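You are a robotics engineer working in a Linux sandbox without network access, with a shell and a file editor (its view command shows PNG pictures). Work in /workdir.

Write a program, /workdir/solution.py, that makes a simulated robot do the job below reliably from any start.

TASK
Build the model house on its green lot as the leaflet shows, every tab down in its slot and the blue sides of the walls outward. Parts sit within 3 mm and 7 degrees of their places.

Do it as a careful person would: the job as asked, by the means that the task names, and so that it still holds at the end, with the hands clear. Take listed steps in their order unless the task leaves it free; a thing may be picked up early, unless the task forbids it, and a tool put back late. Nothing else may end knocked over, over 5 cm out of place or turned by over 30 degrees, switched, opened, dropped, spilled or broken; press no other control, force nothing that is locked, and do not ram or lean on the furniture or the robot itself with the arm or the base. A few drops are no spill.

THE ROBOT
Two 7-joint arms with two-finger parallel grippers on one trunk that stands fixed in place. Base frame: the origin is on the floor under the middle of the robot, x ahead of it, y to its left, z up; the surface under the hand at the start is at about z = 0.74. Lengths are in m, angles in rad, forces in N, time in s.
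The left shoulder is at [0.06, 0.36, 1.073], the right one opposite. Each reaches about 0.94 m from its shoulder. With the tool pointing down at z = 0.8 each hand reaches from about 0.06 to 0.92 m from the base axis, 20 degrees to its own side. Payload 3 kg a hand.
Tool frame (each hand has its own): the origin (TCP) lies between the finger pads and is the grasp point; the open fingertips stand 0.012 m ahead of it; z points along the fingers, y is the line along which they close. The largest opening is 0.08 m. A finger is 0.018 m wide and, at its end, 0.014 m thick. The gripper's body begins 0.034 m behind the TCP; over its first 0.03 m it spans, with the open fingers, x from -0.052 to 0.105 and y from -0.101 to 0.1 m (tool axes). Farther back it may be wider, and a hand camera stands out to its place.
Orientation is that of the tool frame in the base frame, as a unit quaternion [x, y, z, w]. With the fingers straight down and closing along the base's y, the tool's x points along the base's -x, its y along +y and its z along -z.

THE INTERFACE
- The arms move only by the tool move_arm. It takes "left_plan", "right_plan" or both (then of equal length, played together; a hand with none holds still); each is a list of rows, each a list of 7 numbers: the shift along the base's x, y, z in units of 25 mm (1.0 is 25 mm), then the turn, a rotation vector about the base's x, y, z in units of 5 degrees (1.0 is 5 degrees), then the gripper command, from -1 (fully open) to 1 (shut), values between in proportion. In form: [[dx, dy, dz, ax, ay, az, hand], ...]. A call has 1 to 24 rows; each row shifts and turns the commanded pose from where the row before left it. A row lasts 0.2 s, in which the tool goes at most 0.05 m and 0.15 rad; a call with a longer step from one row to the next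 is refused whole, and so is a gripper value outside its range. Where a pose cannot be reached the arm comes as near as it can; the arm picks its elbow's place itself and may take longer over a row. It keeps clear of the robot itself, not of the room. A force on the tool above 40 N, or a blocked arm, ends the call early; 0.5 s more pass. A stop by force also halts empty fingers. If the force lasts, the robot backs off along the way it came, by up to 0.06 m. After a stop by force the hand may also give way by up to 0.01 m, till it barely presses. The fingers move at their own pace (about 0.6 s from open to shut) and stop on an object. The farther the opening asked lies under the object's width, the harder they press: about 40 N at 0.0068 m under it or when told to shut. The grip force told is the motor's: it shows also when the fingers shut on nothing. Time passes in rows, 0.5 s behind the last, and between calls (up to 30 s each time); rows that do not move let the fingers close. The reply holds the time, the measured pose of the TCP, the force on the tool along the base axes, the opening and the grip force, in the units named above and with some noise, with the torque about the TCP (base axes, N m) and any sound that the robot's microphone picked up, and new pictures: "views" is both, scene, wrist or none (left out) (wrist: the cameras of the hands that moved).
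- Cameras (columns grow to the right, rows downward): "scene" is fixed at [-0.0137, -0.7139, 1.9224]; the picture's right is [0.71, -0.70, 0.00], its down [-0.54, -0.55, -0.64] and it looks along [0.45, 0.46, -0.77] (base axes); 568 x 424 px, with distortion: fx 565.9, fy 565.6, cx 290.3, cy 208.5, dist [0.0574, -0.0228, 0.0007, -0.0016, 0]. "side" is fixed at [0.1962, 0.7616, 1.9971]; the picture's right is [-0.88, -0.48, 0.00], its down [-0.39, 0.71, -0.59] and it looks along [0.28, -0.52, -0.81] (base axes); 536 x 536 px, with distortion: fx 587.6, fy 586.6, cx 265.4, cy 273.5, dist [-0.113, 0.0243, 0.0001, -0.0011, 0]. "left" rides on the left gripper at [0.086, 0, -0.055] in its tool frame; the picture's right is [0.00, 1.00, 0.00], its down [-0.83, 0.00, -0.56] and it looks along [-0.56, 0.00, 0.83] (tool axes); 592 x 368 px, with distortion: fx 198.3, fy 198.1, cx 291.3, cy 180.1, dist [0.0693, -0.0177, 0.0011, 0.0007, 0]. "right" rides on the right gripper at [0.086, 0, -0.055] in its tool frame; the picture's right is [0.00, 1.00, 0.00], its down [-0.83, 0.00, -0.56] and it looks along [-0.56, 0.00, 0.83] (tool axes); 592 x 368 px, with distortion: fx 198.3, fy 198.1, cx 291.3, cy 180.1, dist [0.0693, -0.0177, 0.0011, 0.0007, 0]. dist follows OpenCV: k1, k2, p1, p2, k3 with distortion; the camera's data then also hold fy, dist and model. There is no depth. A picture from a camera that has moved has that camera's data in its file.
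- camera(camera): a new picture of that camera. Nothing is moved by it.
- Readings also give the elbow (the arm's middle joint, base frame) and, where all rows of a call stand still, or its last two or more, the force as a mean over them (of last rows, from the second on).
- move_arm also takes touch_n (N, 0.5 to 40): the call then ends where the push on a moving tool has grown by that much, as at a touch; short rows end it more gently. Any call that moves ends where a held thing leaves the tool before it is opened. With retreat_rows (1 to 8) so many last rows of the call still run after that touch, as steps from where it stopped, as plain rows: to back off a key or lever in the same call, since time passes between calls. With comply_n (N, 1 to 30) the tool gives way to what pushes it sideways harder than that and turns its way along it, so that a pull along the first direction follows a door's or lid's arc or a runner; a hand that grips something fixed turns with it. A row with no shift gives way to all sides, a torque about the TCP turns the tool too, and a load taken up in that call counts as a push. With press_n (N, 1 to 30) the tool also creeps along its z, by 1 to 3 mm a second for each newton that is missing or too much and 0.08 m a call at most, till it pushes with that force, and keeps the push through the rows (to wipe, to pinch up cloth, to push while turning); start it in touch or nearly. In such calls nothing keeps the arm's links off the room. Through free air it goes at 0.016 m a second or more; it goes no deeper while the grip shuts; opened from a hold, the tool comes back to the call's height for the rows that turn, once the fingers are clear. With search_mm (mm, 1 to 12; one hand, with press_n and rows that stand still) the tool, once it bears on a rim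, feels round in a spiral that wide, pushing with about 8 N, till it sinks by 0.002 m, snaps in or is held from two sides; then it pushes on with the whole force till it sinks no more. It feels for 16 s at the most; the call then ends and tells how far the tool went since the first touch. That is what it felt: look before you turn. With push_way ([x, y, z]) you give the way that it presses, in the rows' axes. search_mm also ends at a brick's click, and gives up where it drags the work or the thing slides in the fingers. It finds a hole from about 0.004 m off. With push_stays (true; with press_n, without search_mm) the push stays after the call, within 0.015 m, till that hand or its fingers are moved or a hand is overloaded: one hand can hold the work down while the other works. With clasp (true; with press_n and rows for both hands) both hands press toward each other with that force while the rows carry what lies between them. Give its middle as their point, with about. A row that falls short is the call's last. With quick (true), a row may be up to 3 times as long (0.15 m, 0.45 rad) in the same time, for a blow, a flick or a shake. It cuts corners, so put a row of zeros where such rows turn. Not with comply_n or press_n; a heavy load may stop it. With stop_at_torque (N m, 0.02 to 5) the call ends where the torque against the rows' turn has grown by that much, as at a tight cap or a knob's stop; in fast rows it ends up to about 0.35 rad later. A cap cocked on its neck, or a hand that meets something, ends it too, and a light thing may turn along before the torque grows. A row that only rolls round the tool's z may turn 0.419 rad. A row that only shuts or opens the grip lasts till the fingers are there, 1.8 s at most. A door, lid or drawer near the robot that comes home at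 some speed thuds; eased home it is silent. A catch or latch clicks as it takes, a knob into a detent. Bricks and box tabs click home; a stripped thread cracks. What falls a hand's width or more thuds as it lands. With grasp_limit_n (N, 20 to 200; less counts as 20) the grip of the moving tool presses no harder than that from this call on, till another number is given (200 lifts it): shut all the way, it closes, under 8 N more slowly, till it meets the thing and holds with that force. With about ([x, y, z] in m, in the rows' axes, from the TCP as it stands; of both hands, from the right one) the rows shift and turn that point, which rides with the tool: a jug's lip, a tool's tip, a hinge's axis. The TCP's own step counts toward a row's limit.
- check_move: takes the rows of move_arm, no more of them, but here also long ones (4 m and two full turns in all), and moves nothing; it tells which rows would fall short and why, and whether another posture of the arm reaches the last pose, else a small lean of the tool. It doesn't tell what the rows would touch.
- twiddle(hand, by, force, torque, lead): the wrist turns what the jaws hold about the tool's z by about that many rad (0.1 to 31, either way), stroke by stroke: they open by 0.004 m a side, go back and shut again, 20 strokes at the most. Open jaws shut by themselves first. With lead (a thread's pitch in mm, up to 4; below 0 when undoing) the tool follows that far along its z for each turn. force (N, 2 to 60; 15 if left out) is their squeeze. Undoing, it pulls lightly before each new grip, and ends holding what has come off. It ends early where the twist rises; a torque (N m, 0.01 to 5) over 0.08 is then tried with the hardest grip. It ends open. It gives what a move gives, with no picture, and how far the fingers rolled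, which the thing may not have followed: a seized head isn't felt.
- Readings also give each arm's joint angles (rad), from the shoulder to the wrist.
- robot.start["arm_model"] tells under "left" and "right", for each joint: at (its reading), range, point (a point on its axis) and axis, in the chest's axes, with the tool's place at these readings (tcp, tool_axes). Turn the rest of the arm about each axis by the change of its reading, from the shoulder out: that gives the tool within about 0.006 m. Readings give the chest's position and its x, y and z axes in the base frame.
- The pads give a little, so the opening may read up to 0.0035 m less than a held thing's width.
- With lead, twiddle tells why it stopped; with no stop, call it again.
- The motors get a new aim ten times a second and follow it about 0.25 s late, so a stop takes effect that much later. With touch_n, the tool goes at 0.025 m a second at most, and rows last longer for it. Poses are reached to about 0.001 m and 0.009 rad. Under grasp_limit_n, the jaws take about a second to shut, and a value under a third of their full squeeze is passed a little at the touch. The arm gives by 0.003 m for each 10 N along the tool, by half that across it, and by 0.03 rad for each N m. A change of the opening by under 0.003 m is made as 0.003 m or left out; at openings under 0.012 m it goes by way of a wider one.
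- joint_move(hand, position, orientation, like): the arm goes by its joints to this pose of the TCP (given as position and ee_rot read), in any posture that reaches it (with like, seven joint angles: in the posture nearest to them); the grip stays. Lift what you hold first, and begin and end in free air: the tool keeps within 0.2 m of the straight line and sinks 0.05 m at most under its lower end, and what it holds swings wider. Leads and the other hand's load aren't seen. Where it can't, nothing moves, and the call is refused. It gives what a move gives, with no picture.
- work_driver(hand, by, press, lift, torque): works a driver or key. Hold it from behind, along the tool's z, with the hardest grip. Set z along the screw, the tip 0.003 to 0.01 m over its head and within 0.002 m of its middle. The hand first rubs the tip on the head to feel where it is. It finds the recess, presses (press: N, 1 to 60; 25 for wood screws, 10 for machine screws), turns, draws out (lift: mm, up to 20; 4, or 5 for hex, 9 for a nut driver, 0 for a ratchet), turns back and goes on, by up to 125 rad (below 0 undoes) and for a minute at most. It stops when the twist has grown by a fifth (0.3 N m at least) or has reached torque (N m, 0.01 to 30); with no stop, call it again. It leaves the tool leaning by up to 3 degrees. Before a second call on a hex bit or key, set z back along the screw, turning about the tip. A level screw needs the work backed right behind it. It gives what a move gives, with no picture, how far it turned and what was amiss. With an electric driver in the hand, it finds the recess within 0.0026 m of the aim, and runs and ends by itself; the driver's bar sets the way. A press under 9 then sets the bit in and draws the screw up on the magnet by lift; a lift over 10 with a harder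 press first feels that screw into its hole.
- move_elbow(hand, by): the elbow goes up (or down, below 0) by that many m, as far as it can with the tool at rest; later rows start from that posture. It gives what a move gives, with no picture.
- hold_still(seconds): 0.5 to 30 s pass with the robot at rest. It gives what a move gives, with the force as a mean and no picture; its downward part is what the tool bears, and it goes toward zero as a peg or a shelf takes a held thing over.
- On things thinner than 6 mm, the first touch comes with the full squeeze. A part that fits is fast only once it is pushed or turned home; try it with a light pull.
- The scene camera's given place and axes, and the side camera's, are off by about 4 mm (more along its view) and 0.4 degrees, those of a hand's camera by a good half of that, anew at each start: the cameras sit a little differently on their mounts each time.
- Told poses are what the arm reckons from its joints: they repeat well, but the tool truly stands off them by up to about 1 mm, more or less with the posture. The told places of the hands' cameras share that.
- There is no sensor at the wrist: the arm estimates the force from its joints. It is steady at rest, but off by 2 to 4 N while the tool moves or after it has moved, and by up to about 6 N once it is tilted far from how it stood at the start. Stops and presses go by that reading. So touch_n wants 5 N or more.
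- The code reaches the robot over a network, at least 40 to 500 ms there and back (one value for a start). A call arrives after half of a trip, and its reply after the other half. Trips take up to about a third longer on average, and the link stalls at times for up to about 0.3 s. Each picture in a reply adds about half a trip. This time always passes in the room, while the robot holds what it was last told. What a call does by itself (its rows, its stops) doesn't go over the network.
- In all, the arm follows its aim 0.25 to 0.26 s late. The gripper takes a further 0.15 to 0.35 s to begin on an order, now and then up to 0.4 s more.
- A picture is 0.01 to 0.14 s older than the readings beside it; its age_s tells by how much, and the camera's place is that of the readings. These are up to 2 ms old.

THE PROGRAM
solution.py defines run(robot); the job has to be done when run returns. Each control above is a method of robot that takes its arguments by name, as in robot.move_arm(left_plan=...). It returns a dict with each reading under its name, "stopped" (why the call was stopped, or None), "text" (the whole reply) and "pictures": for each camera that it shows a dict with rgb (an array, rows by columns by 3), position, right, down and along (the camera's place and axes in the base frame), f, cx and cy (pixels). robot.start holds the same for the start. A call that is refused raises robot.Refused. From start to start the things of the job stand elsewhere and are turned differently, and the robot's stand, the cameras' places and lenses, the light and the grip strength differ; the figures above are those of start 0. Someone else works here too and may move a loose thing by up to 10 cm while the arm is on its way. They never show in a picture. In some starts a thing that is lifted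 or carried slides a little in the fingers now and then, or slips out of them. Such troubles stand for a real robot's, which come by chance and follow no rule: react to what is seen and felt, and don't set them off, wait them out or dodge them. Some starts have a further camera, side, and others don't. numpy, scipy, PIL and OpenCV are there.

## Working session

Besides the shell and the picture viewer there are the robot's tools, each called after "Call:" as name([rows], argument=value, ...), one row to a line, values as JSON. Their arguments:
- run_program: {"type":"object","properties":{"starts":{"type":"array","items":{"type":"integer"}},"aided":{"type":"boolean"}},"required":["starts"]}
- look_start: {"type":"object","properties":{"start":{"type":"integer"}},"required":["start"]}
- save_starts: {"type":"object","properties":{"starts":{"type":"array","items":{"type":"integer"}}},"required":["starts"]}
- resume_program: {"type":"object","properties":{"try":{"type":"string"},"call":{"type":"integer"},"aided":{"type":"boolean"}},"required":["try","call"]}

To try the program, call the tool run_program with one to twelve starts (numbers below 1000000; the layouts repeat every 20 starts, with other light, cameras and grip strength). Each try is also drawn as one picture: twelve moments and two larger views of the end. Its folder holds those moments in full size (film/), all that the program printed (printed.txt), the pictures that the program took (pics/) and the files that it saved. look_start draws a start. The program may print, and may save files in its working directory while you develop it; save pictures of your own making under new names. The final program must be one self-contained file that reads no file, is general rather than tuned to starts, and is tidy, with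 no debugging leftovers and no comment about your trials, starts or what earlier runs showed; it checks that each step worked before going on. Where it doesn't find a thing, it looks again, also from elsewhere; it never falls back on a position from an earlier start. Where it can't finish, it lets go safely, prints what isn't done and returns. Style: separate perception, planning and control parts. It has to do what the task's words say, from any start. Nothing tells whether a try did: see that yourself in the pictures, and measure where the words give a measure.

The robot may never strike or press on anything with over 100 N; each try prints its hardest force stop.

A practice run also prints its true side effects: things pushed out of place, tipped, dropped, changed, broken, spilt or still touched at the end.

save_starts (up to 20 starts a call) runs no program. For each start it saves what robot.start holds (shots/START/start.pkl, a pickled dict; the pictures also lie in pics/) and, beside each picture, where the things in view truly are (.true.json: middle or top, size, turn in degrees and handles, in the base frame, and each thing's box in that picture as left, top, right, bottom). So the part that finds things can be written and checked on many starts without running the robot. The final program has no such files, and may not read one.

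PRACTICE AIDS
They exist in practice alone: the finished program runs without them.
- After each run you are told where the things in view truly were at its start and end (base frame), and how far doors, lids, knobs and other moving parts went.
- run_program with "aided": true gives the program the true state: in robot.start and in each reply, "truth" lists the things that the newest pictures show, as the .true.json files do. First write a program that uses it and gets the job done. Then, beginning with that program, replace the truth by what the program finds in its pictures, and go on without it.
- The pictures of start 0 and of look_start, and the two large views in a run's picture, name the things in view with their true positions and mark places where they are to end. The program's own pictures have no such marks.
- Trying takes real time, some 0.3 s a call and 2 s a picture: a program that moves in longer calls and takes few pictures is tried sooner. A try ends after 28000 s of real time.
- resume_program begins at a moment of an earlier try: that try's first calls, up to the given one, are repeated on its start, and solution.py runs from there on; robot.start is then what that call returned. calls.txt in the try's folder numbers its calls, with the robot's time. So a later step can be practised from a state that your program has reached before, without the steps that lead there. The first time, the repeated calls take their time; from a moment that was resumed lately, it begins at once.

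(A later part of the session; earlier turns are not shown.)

```bash
cd /workdir && cat src/d_planning.py
```

```text
# =============================================================================================
# Planning
# =============================================================================================

MARGINS = {FINGER: 0.8 * MM, PALM: 2.5 * MM, WRIST: 10 * MM, LIMB: 10 * MM}
WIDEST = 79 * MM
BACK_OFF = 45 * MM
ARM_BERTH = 12 * MM
LEEWAY = 1.8 * MM
STAND_OFF = 6 * MM


class Setback(Exception):
    """Something did not go as planned; the step is taken up again from what is then seen."""


class Impasse(Exception):
    """The job cannot be taken any further."""


def likeness(poses, other, distance):
    """From 1 down to 0: how much each pose is like another, given the distance at which that fades."""
    return np.exp(-(((poses - other)[..., :3, :] / (0.6, 0.6, 0.6, distance)) ** 2).sum((-1, -2)))


class Arm:
    """Reach and shape of one arm, taken to work with its elbow up."""
    HAND_BALLS = np.array([(0, 85, -67), (0, -85, -67), (93, 0, -67), (0, 0, -134)]) * MM
    BALL_RADII = np.array([37, 37, 25, 88, 80, 68, 68, 68]) * MM

    def __init__(self, name, start):
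        model = start['arm_model'][name]
        points, axes = np.array(model['point']), np.array(model['axis'])
        hand = np.array(model['tcp']) - points[4]
        self.name, self.first_angles = name, np.array(model['at'])
        self.points, self.axes = start['chest position'] + points @ start['chest axes'], axes @ start['chest axes']
        self.shoulder = self.points[0]
        self.upper, self.fore = np.linalg.norm([points[3] - points[0], points[4] - points[3]], axis=1)
        self.kink = np.arccos(abs(unit(points[4] - points[3]) @ axes[4]))
        self.hand_length, self.wrist_offset = abs(hand @ axes[6]), np.linalg.norm(np.cross(hand, axes[6]))
        self.roll_middle = -np.mean(model['range'][6]) * (axes[6] @ model['tool_axes'][2])
        self.roll_limit = np.ptp(model['range'][6]) / 2
        self.side = np.sign(self.shoulder[1])
        self.parking = shift(0.36, 0.5 * self.side, 1.1) @ turn(EY, np.pi)
        self.parked = self.shape(self.parking, WIDEST)
        self.balked = []

    def links(self, positions, along):
        """Wrist, elbow and wrist angles with the tool at these positions, pointing along these directions."""
        heel = positions - self.hand_length * along
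        forearm = unit(unit(heel - self.shoulder) - 0.6 * EZ)
        untwisted = np.cross(unit(np.cross(heel - self.shoulder, EZ)), along)
        for _ in range(4):
            aslant = forearm - dot(forearm, along)[..., None] * along
            overbent = (dot(aslant, untwisted) < 0) & (dot(forearm, along) > 0.85)
            outward = unit(np.where(overbent[..., None], -aslant, aslant) + 0.03 * untwisted)
            wrist = heel - self.wrist_offset * outward
            stretch = np.linalg.norm(wrist - self.shoulder, axis=-1, keepdims=True)
            line = (wrist - self.shoulder) / stretch
            up = unit(EZ - line * line[..., 2:])
            rise, dip = [np.arccos(np.clip((a ** 2 + stretch ** 2 - b ** 2) / (2 * a * stretch), -1, 1))
                         for a, b in ((self.upper, self.fore), (self.fore, self.upper))]
            forearm = np.cos(dip + self.kink) * line - np.sin(dip + self.kink) * up
        hinge = np.cross(outward, along)
        return SimpleNamespace(
            wrist=wrist, elbow=self.shoulder + self.upper * (np.cos(rise) * line + np.sin(rise) * up), hinge=hinge,
            outward=outward, spare=self.upper + self.fore - stretch[..., 0],
            bend=np.arctan2(dot(forearm, outward), dot(forearm, along)),
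            twist=np.arccos(np.clip(dot(np.cross(up, line), hinge), -1, 1)))

    def links_at(self, angles):
        """Wrist, elbow and the wrist's hinge at these joint angles."""
        moved = [np.eye(4)]
        for point, axis, change in zip(self.points, self.axes, angles - self.first_angles):
            moved.append(moved[-1] @ shift(point) @ turn(axis, change) @ shift(-point))
        return SimpleNamespace(wrist=apply(moved[5], self.points[5]), elbow=apply(moved[3], self.points[3]),
                               hinge=moved[5][:3, :3] @ self.axes[5])

    def plain_posture(self, tool):
        """Joint angles like those at the start, with the whole arm turned toward the tool."""
        way, angles = tool[:3, 3] - self.shoulder, self.first_angles * (1, 1, 0, 1, 0, 1, 1)
        angles[0] = np.arctan2(way[1], way[0]) * self.axes[0, 2]
        return angles

    def roll(self, tools, links):
        """The last joint's angle from the middle of its range."""
        side = tools[..., :3, 0]
        angle = np.arctan2(-dot(side, links.hinge), -dot(side, links.outward))
        return (angle - self.roll_middle + np.pi) % (2 * np.pi) - np.pi

    def strain(self, tools):
        """How awkward these tool poses are for the arm, more so near those it balked at; infinite where it cannot take them."""
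        links = self.links(tools[..., :3, 3], tools[..., :3, 2])
        roll = np.abs(self.roll(tools, links)) / self.roll_limit
        way = links.wrist - self.shoulder
        inward = np.arctan2(-self.side * way[..., 1], way[..., 0])
        able = ((links.spare > 0.006) & (links.spare < 0.485) & (links.bend > -0.45) & (links.bend < 2.7)
                & (links.twist < np.where(links.bend > 0.15, 2.0, 0.5)) & (roll < 0.93)
                & (links.wrist[..., 0] > 0.2) & (inward < 64 * DEG))
        strain = (1.5 * np.exp(-np.abs(links.spare) / 0.015) + np.exp((links.spare - 0.46) / 0.04)
                  + np.exp((inward - 60 * DEG) / (7 * DEG))
                  + 2 * np.exp(-np.maximum(links.bend, 0) / 0.22) + 0.5 * links.twist ** 2 + 0.2 * roll ** 2 + 1.5 * roll ** 12)
        return np.where(able, strain + sum(2 * likeness(tools, goal, 0.07) for goal in self.balked), np.inf)

    def balk(self, goal):
        self.balked = [*self.balked[-5:], goal]

    def raised(self, tool, height):
        """The tool brought up to a height, leaning outward if it is out of reach there otherwise."""
        if height <= tool[2, 3]:
            return tool
        hinge = unit(np.cross(tool[:3, 3] - self.shoulder, EZ))
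        tools = np.array([nudge(tool, np.r_[0, 0, height - tool[2, 3], lean * DEG * hinge]) for lean in (0, 10, 20, 30)])
        return tools[np.isfinite(self.strain(tools)).argmax()]

    def sweep(self, start, goal):
        """Tool poses on a straight line, turning the way round that the last joint allows."""
        ends = np.array([start, goal])
        rolls = self.roll(ends, self.links(ends[:, :3, 3], ends[:, :3, 2])) + self.roll_middle
        swing = max(abs(rolls[1] - rolls[0]), angle_between(start, goal))
        count = int(max(distance_between(start, goal) / 0.02, swing / 0.14)) + 1
        share = np.arange(1, count + 1)[:, None] / count
        positions = start[:3, 3] + share * (goal[:3, 3] - start[:3, 3])
        veer = goal[:3, 2] - start[:3, 2]
        along = unit(start[:3, 2] + share * veer - 0.3 * share * (1 - share) * np.linalg.norm(veer) * EZ)
        links, angles = self.links(positions, along), rolls[0] + share * (rolls[1] - rolls[0])
        side = -np.cos(angles) * links.outward - np.sin(angles) * links.hinge
        tools = frames(np.cross(along, side), along, positions)
        return [tool for a, b in zip([start, *tools], tools) for tool in between(a, b, 0.025, 0.18)]

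    def spine(self, tools):
        """The middles of balls that roughly fill the hand and the forearm, for many tool poses."""
        links = self.links(tools[:, :3, 3], tools[:, :3, 2])
        forearm = links.wrist[:, None] + np.linspace(0, 1, 4)[:, None] * (links.elbow - links.wrist)[:, None]
        return np.concatenate([self.HAND_BALLS @ tools[:, :3, :3].transpose(0, 2, 1) + tools[:, None, :3, 3], forearm], 1)

    def shape(self, tool, opening, angles=None):
        """The arm's parts with the tool at this pose, fingers first."""
        links = self.links(tool[:3, 3], tool[:3, 2]) if angles is None else self.links_at(angles)
        limbs = [Thing(LIMB, shift(far) @ bring(EZ, near - far))
                 for far, near in ((links.wrist, links.elbow), (links.elbow, self.shoulder))]
        return [*gripper(tool, opening), Thing(WRIST, shift(links.wrist) @ bring(EZ, links.hinge)), *limbs]


def gripper(tool, opening):
    return [*fingers(tool, opening), Thing(PALM, tool)]


def backed(tool, distance):
    return tool @ shift(0, 0, -distance)


def landmarks(kind, at):
    """A few points spread over a thing, for a camera to aim at."""
    return apply(at, kind.skin.point[:40].astype(float))


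class Obstacles:
    """Things to keep clear of, the table under them if one is given, and an arm to give a wider berth."""

    def __init__(self, things, table=None, arm=()):
        self.things, self.floor = [*things, *arm], table.height if table else -np.inf
        self.berths = np.repeat([0, ARM_BERTH], [len(things), len(arm)])
        self.middles = np.array([thing.middle for thing in self.things]).reshape(-1, 3)
        self.radii = np.array([thing.kind.body.radius for thing in self.things])

    def room(self, movers, plenty=6 * MM, enough=0):
        """The least clearance that the movers have beyond their margins, told between `enough` and `plenty`."""
        least = plenty
        for mover in movers:
            body, margin = mover.kind.body, MARGINS.get(mover.kind, 0)
            least = min(least, lowest(mover.kind, mover.pose) - self.floor - margin)
            rough = body.distance(apply(inverse(mover.pose), self.middles)) - self.radii - self.berths
            for k in np.flatnonzero(rough < least + margin):
                if least < enough:
                    return least
                thing, spare = self.things[k], margin + self.berths[k]
                within = max(least + spare, 0) + 0.1 * MM
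                least = min(least, gap(body, mover.pose, thing.kind.body, thing.pose, within) - spare)
        return least

    def hidden(self, points, eye):
        hidden = np.zeros(len(points), bool)
        way = points.mean(0) - eye
        nearest = eye + np.clip((self.middles - eye) @ way / (way @ way), 0, 1)[:, None] * way
        spread = np.linalg.norm(points - points.mean(0), axis=1).max()
        for k in np.flatnonzero(np.linalg.norm(self.middles - nearest, axis=1) < self.radii + spread):
            inward = inverse(self.things[k].pose)
            hidden |= self.things[k].kind.body.hides(apply(inward, points), apply(inward, eye), 1 * MM)
        return hidden


def arms_clear(one, other):
    """Whether two arms' shapes keep well apart, leaving aside how close their grippers come to each other."""
    return min(Obstacles(a[3:]).room(b[2:], 0.015) for a, b in ((one, other), (other, one))) >= 0.015


class Grasps:
    """Ways to hold a part: tool poses in its frame, the widths held, and what speaks against each."""

    # Points on the gripper's leading surfaces; the last column tells which finger they ride with.
    PROBES = np.array(
        [(x, y, -34, 0) for x in (-17, 17) for y in range(-100, 101, 10)]
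        + [(*corner, 0) for corner in box(17, 101, (-100, -100)) [::2] + box((-52, 110), 15, (-80, -48))]
        + [(x, side * y, z, side) for side in (-1, 1) for x in (-9, 9) for y, z in ((3, 12), (17, 12), (29, -22))],
        np.float32)

    def __init__(self, poses, widths, costs):
        self.poses, self.widths, self.costs = np.array(poses), np.array(widths), np.array(costs)

    def unlike(self, failed):
        """The same grasps, with those marked down that are like the failed ones."""
        return Grasps(self.poses, self.widths, self.costs + sum(1.5 * likeness(self.poses, grasp, 12 * MM) for grasp in failed))

    def probes(self, tools, chosen):
        points = self.PROBES[:, :3] * np.float32(MM) + (
            self.widths[chosen, None] / 2 * self.PROBES[:, 3])[..., None].astype(np.float32) * EY.astype(np.float32)
        tools = tools.astype(np.float32)
        return points @ tools[:, :3, :3].transpose(0, 2, 1) + tools[:, None, :3, 3]


@lru_cache(None)
def grasps_of(kind):
    poses, widths, costs = [], [], []
    weight, angles = kind.skin.point.mean(0), np.arange(48)[:, None] * 7.5 * DEG
    for point, axis, width, *drawback in kind.grips:
        point = np.array(point) * MM
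        first = EY if abs(axis[2]) > 0.99 else unit(axis * axis[2] - EZ)
        along = np.cos(angles) * first + np.sin(angles) * np.cross(axis, first)
        lever = np.linalg.norm((point - weight) * (1, 1, 0.3))
        for back in (0, 4 * MM, 8 * MM, 10.8 * MM):
            for tool in frames(axis, along, point - back * along):
                x, y, z = np.abs(apply(inverse(tool), kind.body.wire) - (0, 0, -70 * MM)).T
                if not ((x < 20 * MM) & (y < 103 * MM) & (z < 38 * MM)).any():
                    poses += [tool, tool @ HALF_TURN[1]]
                    widths += [width * MM] * 2
                    costs += [lever / 0.025 + 0.8 * (back / 0.01) ** 2 + sum(drawback)] * 2
    return Grasps(poses, widths, costs)


@lru_cache(None)
def openings_of(kind, n):
    """The openings, widest first, with which the gripper gets on and off a part in its nth grasp."""
    grasp, width, itself = grasps_of(kind).poses[n], grasps_of(kind).widths[n], [Thing(kind, np.eye(4))]
    if Obstacles(fingers(grasp, width + 1.5 * MM)).room(itself, 1 * MM) < 0:
        return []
    return [opening for opening in np.clip([width + 16 * MM, width + 9 * MM], 14 * MM, WIDEST) if all(
        Obstacles(itself).room(gripper(backed(grasp, back), opening), 1 * MM) >= 0 for back in (0, 0.012, 0.028))]


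class Destination:
    """Poses in which a part may be let go, and what speaks against each.

    side, height: where the part comes in from
    blindness:    how much of it is hidden there along each of the sight lines
    twins:        further turns in which a part that is already held may take these poses
    """

    def __init__(self, seats, costs, side=np.zeros(3), height=25 * MM, blindness=np.zeros(len(SIGHT_LINES)),
                 twins=np.eye(4)[None]):
        self.seats, self.costs = np.array(seats), np.array(costs, float)
        self.side, self.height, self.blindness, self.twins = side, height, blindness, twins
        self.lead_in = side + height * EZ


def in_order(costs, tries=None):
    """Indices of the finite costs, cheapest first."""
    order = np.argsort(costs, axis=None)[:tries]
    return zip(*np.unravel_index(order[np.isfinite(costs.take(order))], costs.shape))


def cheapest(plans, among):
    """The cheapest of the first few plans, or None."""
    return min(itertools.islice(filter(None, plans), among), key=lambda plan: plan.cost, default=None)


def is_novel(grasp, tried, limit):
    """Whether there is room for one more try, and this grasp is unlike the earlier ones."""
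    return len(tried) < limit and not any(
        distance_between(grasp, other) < 6 * MM and angle_between(grasp, other) < 0.4 for other in tried)


def tightness(room):
    return 1.5 * (1 - room / (6 * MM)) ** 2
< truncated lines 287-495 >
        return cheapest(plans(), 6)

    def pushers(self, stroke):
        """Tool poses behind the part, upright and low ones first, from which shut fingers can push it by this stroke."""
        points, way = apply(self.part.pose, self.part.kind.skin.point.astype(float)), unit(stroke)
        weight, across, stroke = points.mean(0), np.cross(EZ, way), stroke + STAND_OFF * way
        in_line, itself = points[np.abs((points - weight) @ across) < 12 * MM], Obstacles([self.part])
        for lean, tips in itertools.product(np.array([0, 20, 40]) * DEG, np.array([2, 6, 12, 18, 24, 30, 37]) * MM):
            level = points[:, 2].min() + tips
            if not (in_line[:, 2] > level + 2 * MM).any():
                continue
            behind = frames(-across, -np.cos(lean) * EZ - np.sin(lean) * way, weight)
            behind[2, 3] += level - lowest(FINGER, behind)
            ahead = (in_line[in_line[:, 2] > level - 1 * MM] - behind[:3, 3]) @ behind[:3, 0] - FINGER.body.high[0]
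            behind = shift((ahead.min() / np.cos(lean) - STAND_OFF) * way) @ behind
            for arm, tool in itertools.product(self.arms, behind @ HALF_TURN):
                rooms = list(itertools.takewhile(lambda room: room is not None, (
                    self.way_room(arm, shift(share * stroke) @ tool, 0, 0.03 * EZ) for share in (0, 0.5, 1))))
                if len(rooms) == 3 and all(itself.room(gripper(backed(tool, back), 0)) >= 0 for back in (0, 0.02)):
                    yield SimpleNamespace(arm=arm, tool=tool, stroke=stroke,
                                          cost=arm.strain(tool) + tightness(min(rooms)) + 20 * tips + lean)


MEETING_TURNS = np.array([bring(EZ, way) @ spin for way in sphere_points(60) if way[2] < 0.2 for spin in ANY_TURN[::2]])


def seat_on_lot(world, part, step):
    """The destination of one step of the leaflet."""
    kind, at, side = step
    seat, stops, side = world.lot.pose @ at, [np.eye(4), *kind.leans], world.lot.pose[:3, :2] @ side * 14 * MM
    scene, heights = Obstacles(world.known(part)), np.arange(22, 130, 4) * MM
    height = next((height for height in heights
                   if scene.room([Thing(kind, shift(side + height * EZ) @ seat)], 9 * MM) >= 8 * MM), heights[-1])
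    points = landmarks(kind, shift(side + 0.024 * EZ) @ seat)
    return Destination([seat @ stop @ twin for stop in stops for twin in kind.twins],
                       np.repeat(1.5 * np.arange(len(stops)), len(kind.twins)), side, height,
                       np.array([scene.hidden(points, points.mean(0) + 0.11 * way).mean() for way in SIGHT_LINES]))


def wobble(kind, rest):
    """What speaks against leaving a thing in this orientation: how easily it topples, and how far."""
    corners, weight = apply(rest, kind.body.corners), apply(rest, kind.skin.point.mean(0))
    heights = [apply(other, kind.skin.point.mean(0))[2] - lowest(kind, other) for other in (rest, *kind.rests)]
    foot = corners[corners[:, 2] < corners[:, 2].min() + 0.5 * MM] - weight
    lean = np.arctan2(max(min((foot @ spin[:3, 0]).max() for spin in ANY_TURN), 0), heights[0])
    return (heights[0] - min(heights)) / (8 * MM) * np.exp(-lean / (4 * DEG))


def ground_poses(world, part, count, *stances):
    """Poses in which a part could be left on the bare table, away from everything and the edges, and their costs."""
    table, kind = world.table, part.kind
    spots = table.grid((table.low[0] + 0.09, table.low[1] + 0.15), (0.76, table.high[1] - 0.15), 0.05).reshape(-1, 3)
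    free = np.min([thing.kind.body.distance(apply(inverse(thing.pose), spots + 0.005 * EZ))
                   for thing in world.known(part)], 0) - kind.body.radius
    costs = np.linalg.norm((spots - part.middle)[:, :2], axis=1) + 5 * np.exp(-free / 0.03)
    chosen = np.argsort(costs)[:count]
    poses, drawbacks = [], []
    for rest in [*(nearest_rest(kind, rest, part.pose) for rest in kind.rests), *stances]:
        lying = np.array(ANY_TURN[::3]) @ shift(-apply(rest, kind.body.middle) * (1, 1, 0) - lowest(kind, rest) * EZ) @ rest
        poses += [shift(spots[k]) @ at for k in chosen for at in lying]
        drawbacks += [np.repeat(costs[chosen], len(lying)) + wobble(kind, rest)]
    return np.array(poses), np.concatenate(drawbacks)


def best_destination(kind, poses, costs, count):
    chosen = [k for k, in in_order(costs, count)]
    return Destination(poses[chosen], costs[chosen], twins=kind.twins[::1 + len(kind.twins) // 12]) if chosen else None


def free_ground(world, part, count):
    """Anywhere out of the way, if it can be lying much as it does now."""
    poses, costs = ground_poses(world, part, 6, pose(part.pose[:3, :3]))
    return best_destination(part.kind, poses, costs + 2 * np.linalg.norm(poses[:, 2, :3] - part.pose[2, :3], axis=1), count)


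def staging_ground(onward):
    """Places on the table from which one hand can make this transfer."""
    poses, costs = ground_poses(onward.world, onward.part, 30)
    grasps, onward_costs = onward.grasps, []
    for arm in onward.arms:
        placing = onward.seat_costs(arm, grasps).min(0) + grasps.costs
        usable = list(itertools.islice((n for n, in in_order(placing) if onward.best_place(arm, n)), 100))
        if usable:
            some = Grasps(grasps.poses[usable], grasps.widths[usable], placing[usable])
            onward_costs.append([(onward.rough_costs(arm, at, some) + some.costs).min() for at in poses])
    return best_destination(onward.part.kind, poses, costs + np.min(onward_costs, 0), 80) if onward_costs else None


class Approach:
    """The last stretch of a part's way into its slot; it follows the lot wherever that is seen to be."""

    def __init__(self, world, part, seat, destination):
        self.world, self.part, self.on_lot = world, part, inverse(world.lot.pose) @ seat
        self.side, self.height = destination.side, destination.height
        self.hover = shift(self.side) @ seat @ shift(0, 0, self.height)
        self.leaning = self.on_lot[2, 2] < np.cos(2 * DEG)

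    @property
    def seat(self):
        return nearest_twin(self.part.kind, self.world.lot.pose @ self.on_lot, self.part.pose)

    @property
    def offset(self):
        """Where the part is, in the axes of its seat."""
        return (inverse(self.seat) @ self.part.pose)[:3, 3]

    def at(self, rise, aside=0):
        return shift(aside * self.side) @ self.seat @ shift(0, 0, rise)


def burdens(world, part):
    """The other parts that would be carried along or upset if this one were lifted."""
    return [other for other in world.known(part) if other in world.parts and any(
        gap(part.kind.body, shift(0, 0, lift) @ part.pose, other.kind.body, other.pose) < -1.5 * MM
        for lift in (0.006, 0.012, 0.025, 0.04))]


def plan_press(world, arms, part):
    """A tool pose in which the shut fingertips rest on top of a part, toward its higher end."""
    crest = apply(part.pose, part.kind.body.corners[part.kind.body.corners[:, 2] > part.kind.body.high[2] - 1 * MM])
    top = crest.mean(0) + min(np.ptp(crest[:, 2]) / (6 * MM), 0.5) * (crest[crest[:, 2].argmax()] - crest.mean(0))
    tools = np.array([shift(top) @ spin @ turn(EY, np.pi + lean) @ shift(18 * MM * np.sin(lean), 0, -12 * MM)
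                      for lean in np.array([0, -15, 15, -28, 28]) * DEG for spin in ANY_TURN])
    costs = np.array([arm.strain(tools) + arm.strain(shift(0.02 * EZ) @ tools) / 2 + 15 * (1 + tools[:, 2, 2]) for arm in arms])

    def plans():
        for a, k in in_order(costs):
            scene = Obstacles(world.known(part), world.table, arms[1 - a].parked)
            room = min(scene.room(arms[a].shape(shift(rise * EZ) @ tools[k], 0)) for rise in (-6 * MM, 0.02))
            if room >= 0:
                yield SimpleNamespace(arm=arms[a], tool=tools[k], cost=costs[a, k] + tightness(room))

    return cheapest(plans(), 10)


def separation(a, b):
    return distance_between(a, b) + 0.15 * angle_between(a, b)


class Router:
    """Finds a clear way for an arm between two tool poses; load is the held part, posed in the tool's frame.

    A route is two lists of legs, each leg a list of tool poses; between the two the fingers change their opening.
    """

    def __init__(self, arm, load, scene, start, goal, openings):
        self.arm, self.load, self.scene, self.ends, self.openings = arm, load, scene, (start, goal), openings
        self.end_rooms = [scene.room(self.movers(end, opening), 0.01, -1) for end, opening in zip(self.ends, openings)]

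    def movers(self, tool, opening):
        return self.arm.shape(tool, opening) + ([Thing(self.load.kind, tool @ self.load.pose)] if self.load else [])

    def clear(self, tools, opening, wanted):
        return all(self.scene.room(self.movers(tool, opening), max(wanted, 0), wanted) >= wanted for tool in tools)

    def slacks(self, wanted):
        """The room asked for near each end: about what is wanted, or what the end itself has."""
        return np.minimum(self.end_rooms, wanted) - 2 * MM

    def plan(self):
        """The roomiest kind of route that there is, or None."""
        cruises = (0.012, 0.004) if self.load else (0.022, 0.006)
        routes = (self.overhead(wanted, self.slacks(beside)) for beside in (7 * MM, 2 * MM) for wanted in cruises)
        return separation(*self.ends) < 0.08 and self.winding(0) or next(filter(None, routes), None) or self.winding(600)

    def overhead(self, wanted, slacks):
        """The lowest way back and up, across, then down and in."""
        def legs(*stops):
            return [between(a, b, 0.01, 0.1) for a, b in zip(stops, stops[1:]) if distance_between(a, b) > 1e-6]

        (start, goal), (opening, new_opening), arm = self.ends, self.openings, self.arm
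        feet = [[end] + [backed(end, back) for back in (0.05, 0.1) if np.isfinite(arm.strain(backed(end, back)))]
                for end in self.ends]
        far, strained = np.linalg.norm((goal - start)[:2, 3]) > 0.05, np.isinf(arm.strain(start))
        bottom = max(min(start[2, 3], goal[2, 3]), self.scene.floor + (0.12 if far and not self.load else 0))
        for first, last in [self.ends] if self.load else itertools.product(*feet):
            for height in np.arange(bottom, self.scene.floor + 0.42, 0.02):
                up, over = arm.raised(first, height), arm.raised(last, height)
                across = [up, *arm.sweep(up, over)]
                if (np.isfinite(arm.strain(np.array(across[len(across) // 4 * strained:]))).all()
                        and self.clear(across[::-1], new_opening, wanted)):
                    out, down = legs(start, first, up), legs(over, last, goal)
                    if self.clear(sum(out, []), opening, slacks[0]) and self.clear(sum(down, []), new_opening, slacks[1]):
                        return out, [across[1:], *down]
                    break
        return None

    def winding(self, tries):
        """A straight way, or else one found by growing a tree of free steps from each end."""
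        slacks = self.slacks(2 * MM)
        early = self.clear(self.ends[:1], self.openings[1], slacks[0])
        opening = self.openings[1 if early else 0]

        def fits(tool):
            apart = np.array([separation(tool, end) for end in self.ends])
            wanted = min(0.01, *(slacks + 0.15 * apart))
            return (apart.min() < 0.03 or np.isfinite(self.arm.strain(tool))) and self.clear([tool], opening, wanted)

        def steps(a, b):
            return list(itertools.takewhile(fits, between(a, b, 0.008, 0.06)))

        def joins(a, b):
            return all(map(fits, between(a, b, 0.008, 0.06)))

        def grow(tree, target):
            branch = min(tree, key=lambda corners: separation(corners[-1], target))
            tree.append(branch + steps(branch[-1], target)[-1:])
            return tree[-1]

        rng, trees = np.random.default_rng(0), [[[end]] for end in self.ends]
        corners = list(self.ends) if joins(*self.ends) else None
        for side in np.arange(tries) % 2:
            if corners:
                break
            root = trees[side][rng.integers(len(trees[side]))][-1]
            stray = (rng.normal(size=6) * (1, 1, 1, 4, 4, 4) + (0, 0, 0.5, 0, 0, 0)) * rng.choice([0.02, 0.05, 0.12])
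            near = grow(trees[side], nudge(root, stray))
            far = grow(trees[1 - side], near[-1])
            if separation(near[-1], far[-1]) < 1e-5:
                corners = (near + far[-2::-1])[::1 - 2 * side]
        if not corners:
            return None
        legs, k = [], 0
        while k < len(corners) - 1:
            k = next((n for n in range(len(corners) - 1, k + 1, -1) if joins(corners[k], corners[n])), k + 1)
            legs.append([corners[k]])
        return ([], legs) if early else (legs, [])


def camera_tool(position, yaw, pitch):
    """The tool pose that puts the camera here, heading along yaw and pitched this far up from straight down."""
    axes = np.array([[0, 1, 0], [1, 0, 0], [0, 0, -1.0]]).T
    return shift(position) @ turn(EZ, yaw) @ turn(EY, -pitch) @ pose(axes) @ inverse(CAMERA_ON_TOOL)


@lru_cache(None)
def sight_poses():
    """Lines of sight onto the origin, and tool poses with the camera at the origin that look along them."""
    lines, tools, askew = [], [], []
    for azimuth, elevation, aside in itertools.product(np.arange(0, 360, 15) * DEG, np.array([24, 36, 48, 60, 74]) * DEG,
                                                       (-28 * DEG, 0, 28 * DEG)):
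        lines.append(np.r_[np.cos(elevation) * np.array([np.cos(azimuth), np.sin(azimuth)]), -np.sin(elevation)])
        tools.append(camera_tool(np.zeros(3), azimuth + aside, 104 * DEG - elevation))
        askew.append(abs(aside))
    return np.array(lines), np.array(tools), np.array(askew)


def plan_view(arm, start, points, distance, scene, screens, avoid=(), elevation=50, room=0.025, along=None):
    """A tool pose from which the camera sees these points, unlike the lines to avoid and much `along` an axis."""
    lines, tools, askew = [np.concatenate([array] * 3) for array in sight_poses()]
    ranges = np.repeat(distance * np.array([1, 1.18, 1.4]), len(lines) // 3)
    eyes = points.mean(0) - ranges[:, None] * lines
    tools[:, :3, 3] += eyes
    costs = (arm.strain(tools) + askew + 2 * (ranges / distance - 1) + (np.arcsin(-lines[:, 2]) / DEG - elevation) ** 2 / 900
             + np.linalg.norm(tools[:, :3, 3] - start[:3, 3], axis=1) + 0.1 * (3 - (tools * start)[:, :3, :3].sum((1, 2))))
    for line in avoid:
        costs += 3 * np.exp(-(np.arccos(np.clip(lines @ line, -1, 1)) / (35 * DEG)) ** 2)
    if along is not None:
        costs += 6 * np.maximum(0.7 - np.abs(lines @ along), 0)

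    def plans():
        for k, in in_order(costs, 600):
            if scene.room(arm.shape(tools[k], WIDEST), room, room) >= room:
                yield SimpleNamespace(arm=arm, tool=tools[k], cost=costs[k] + 5 * screens.hidden(points, eyes[k]).mean())

    return cheapest(plans(), 30)
```

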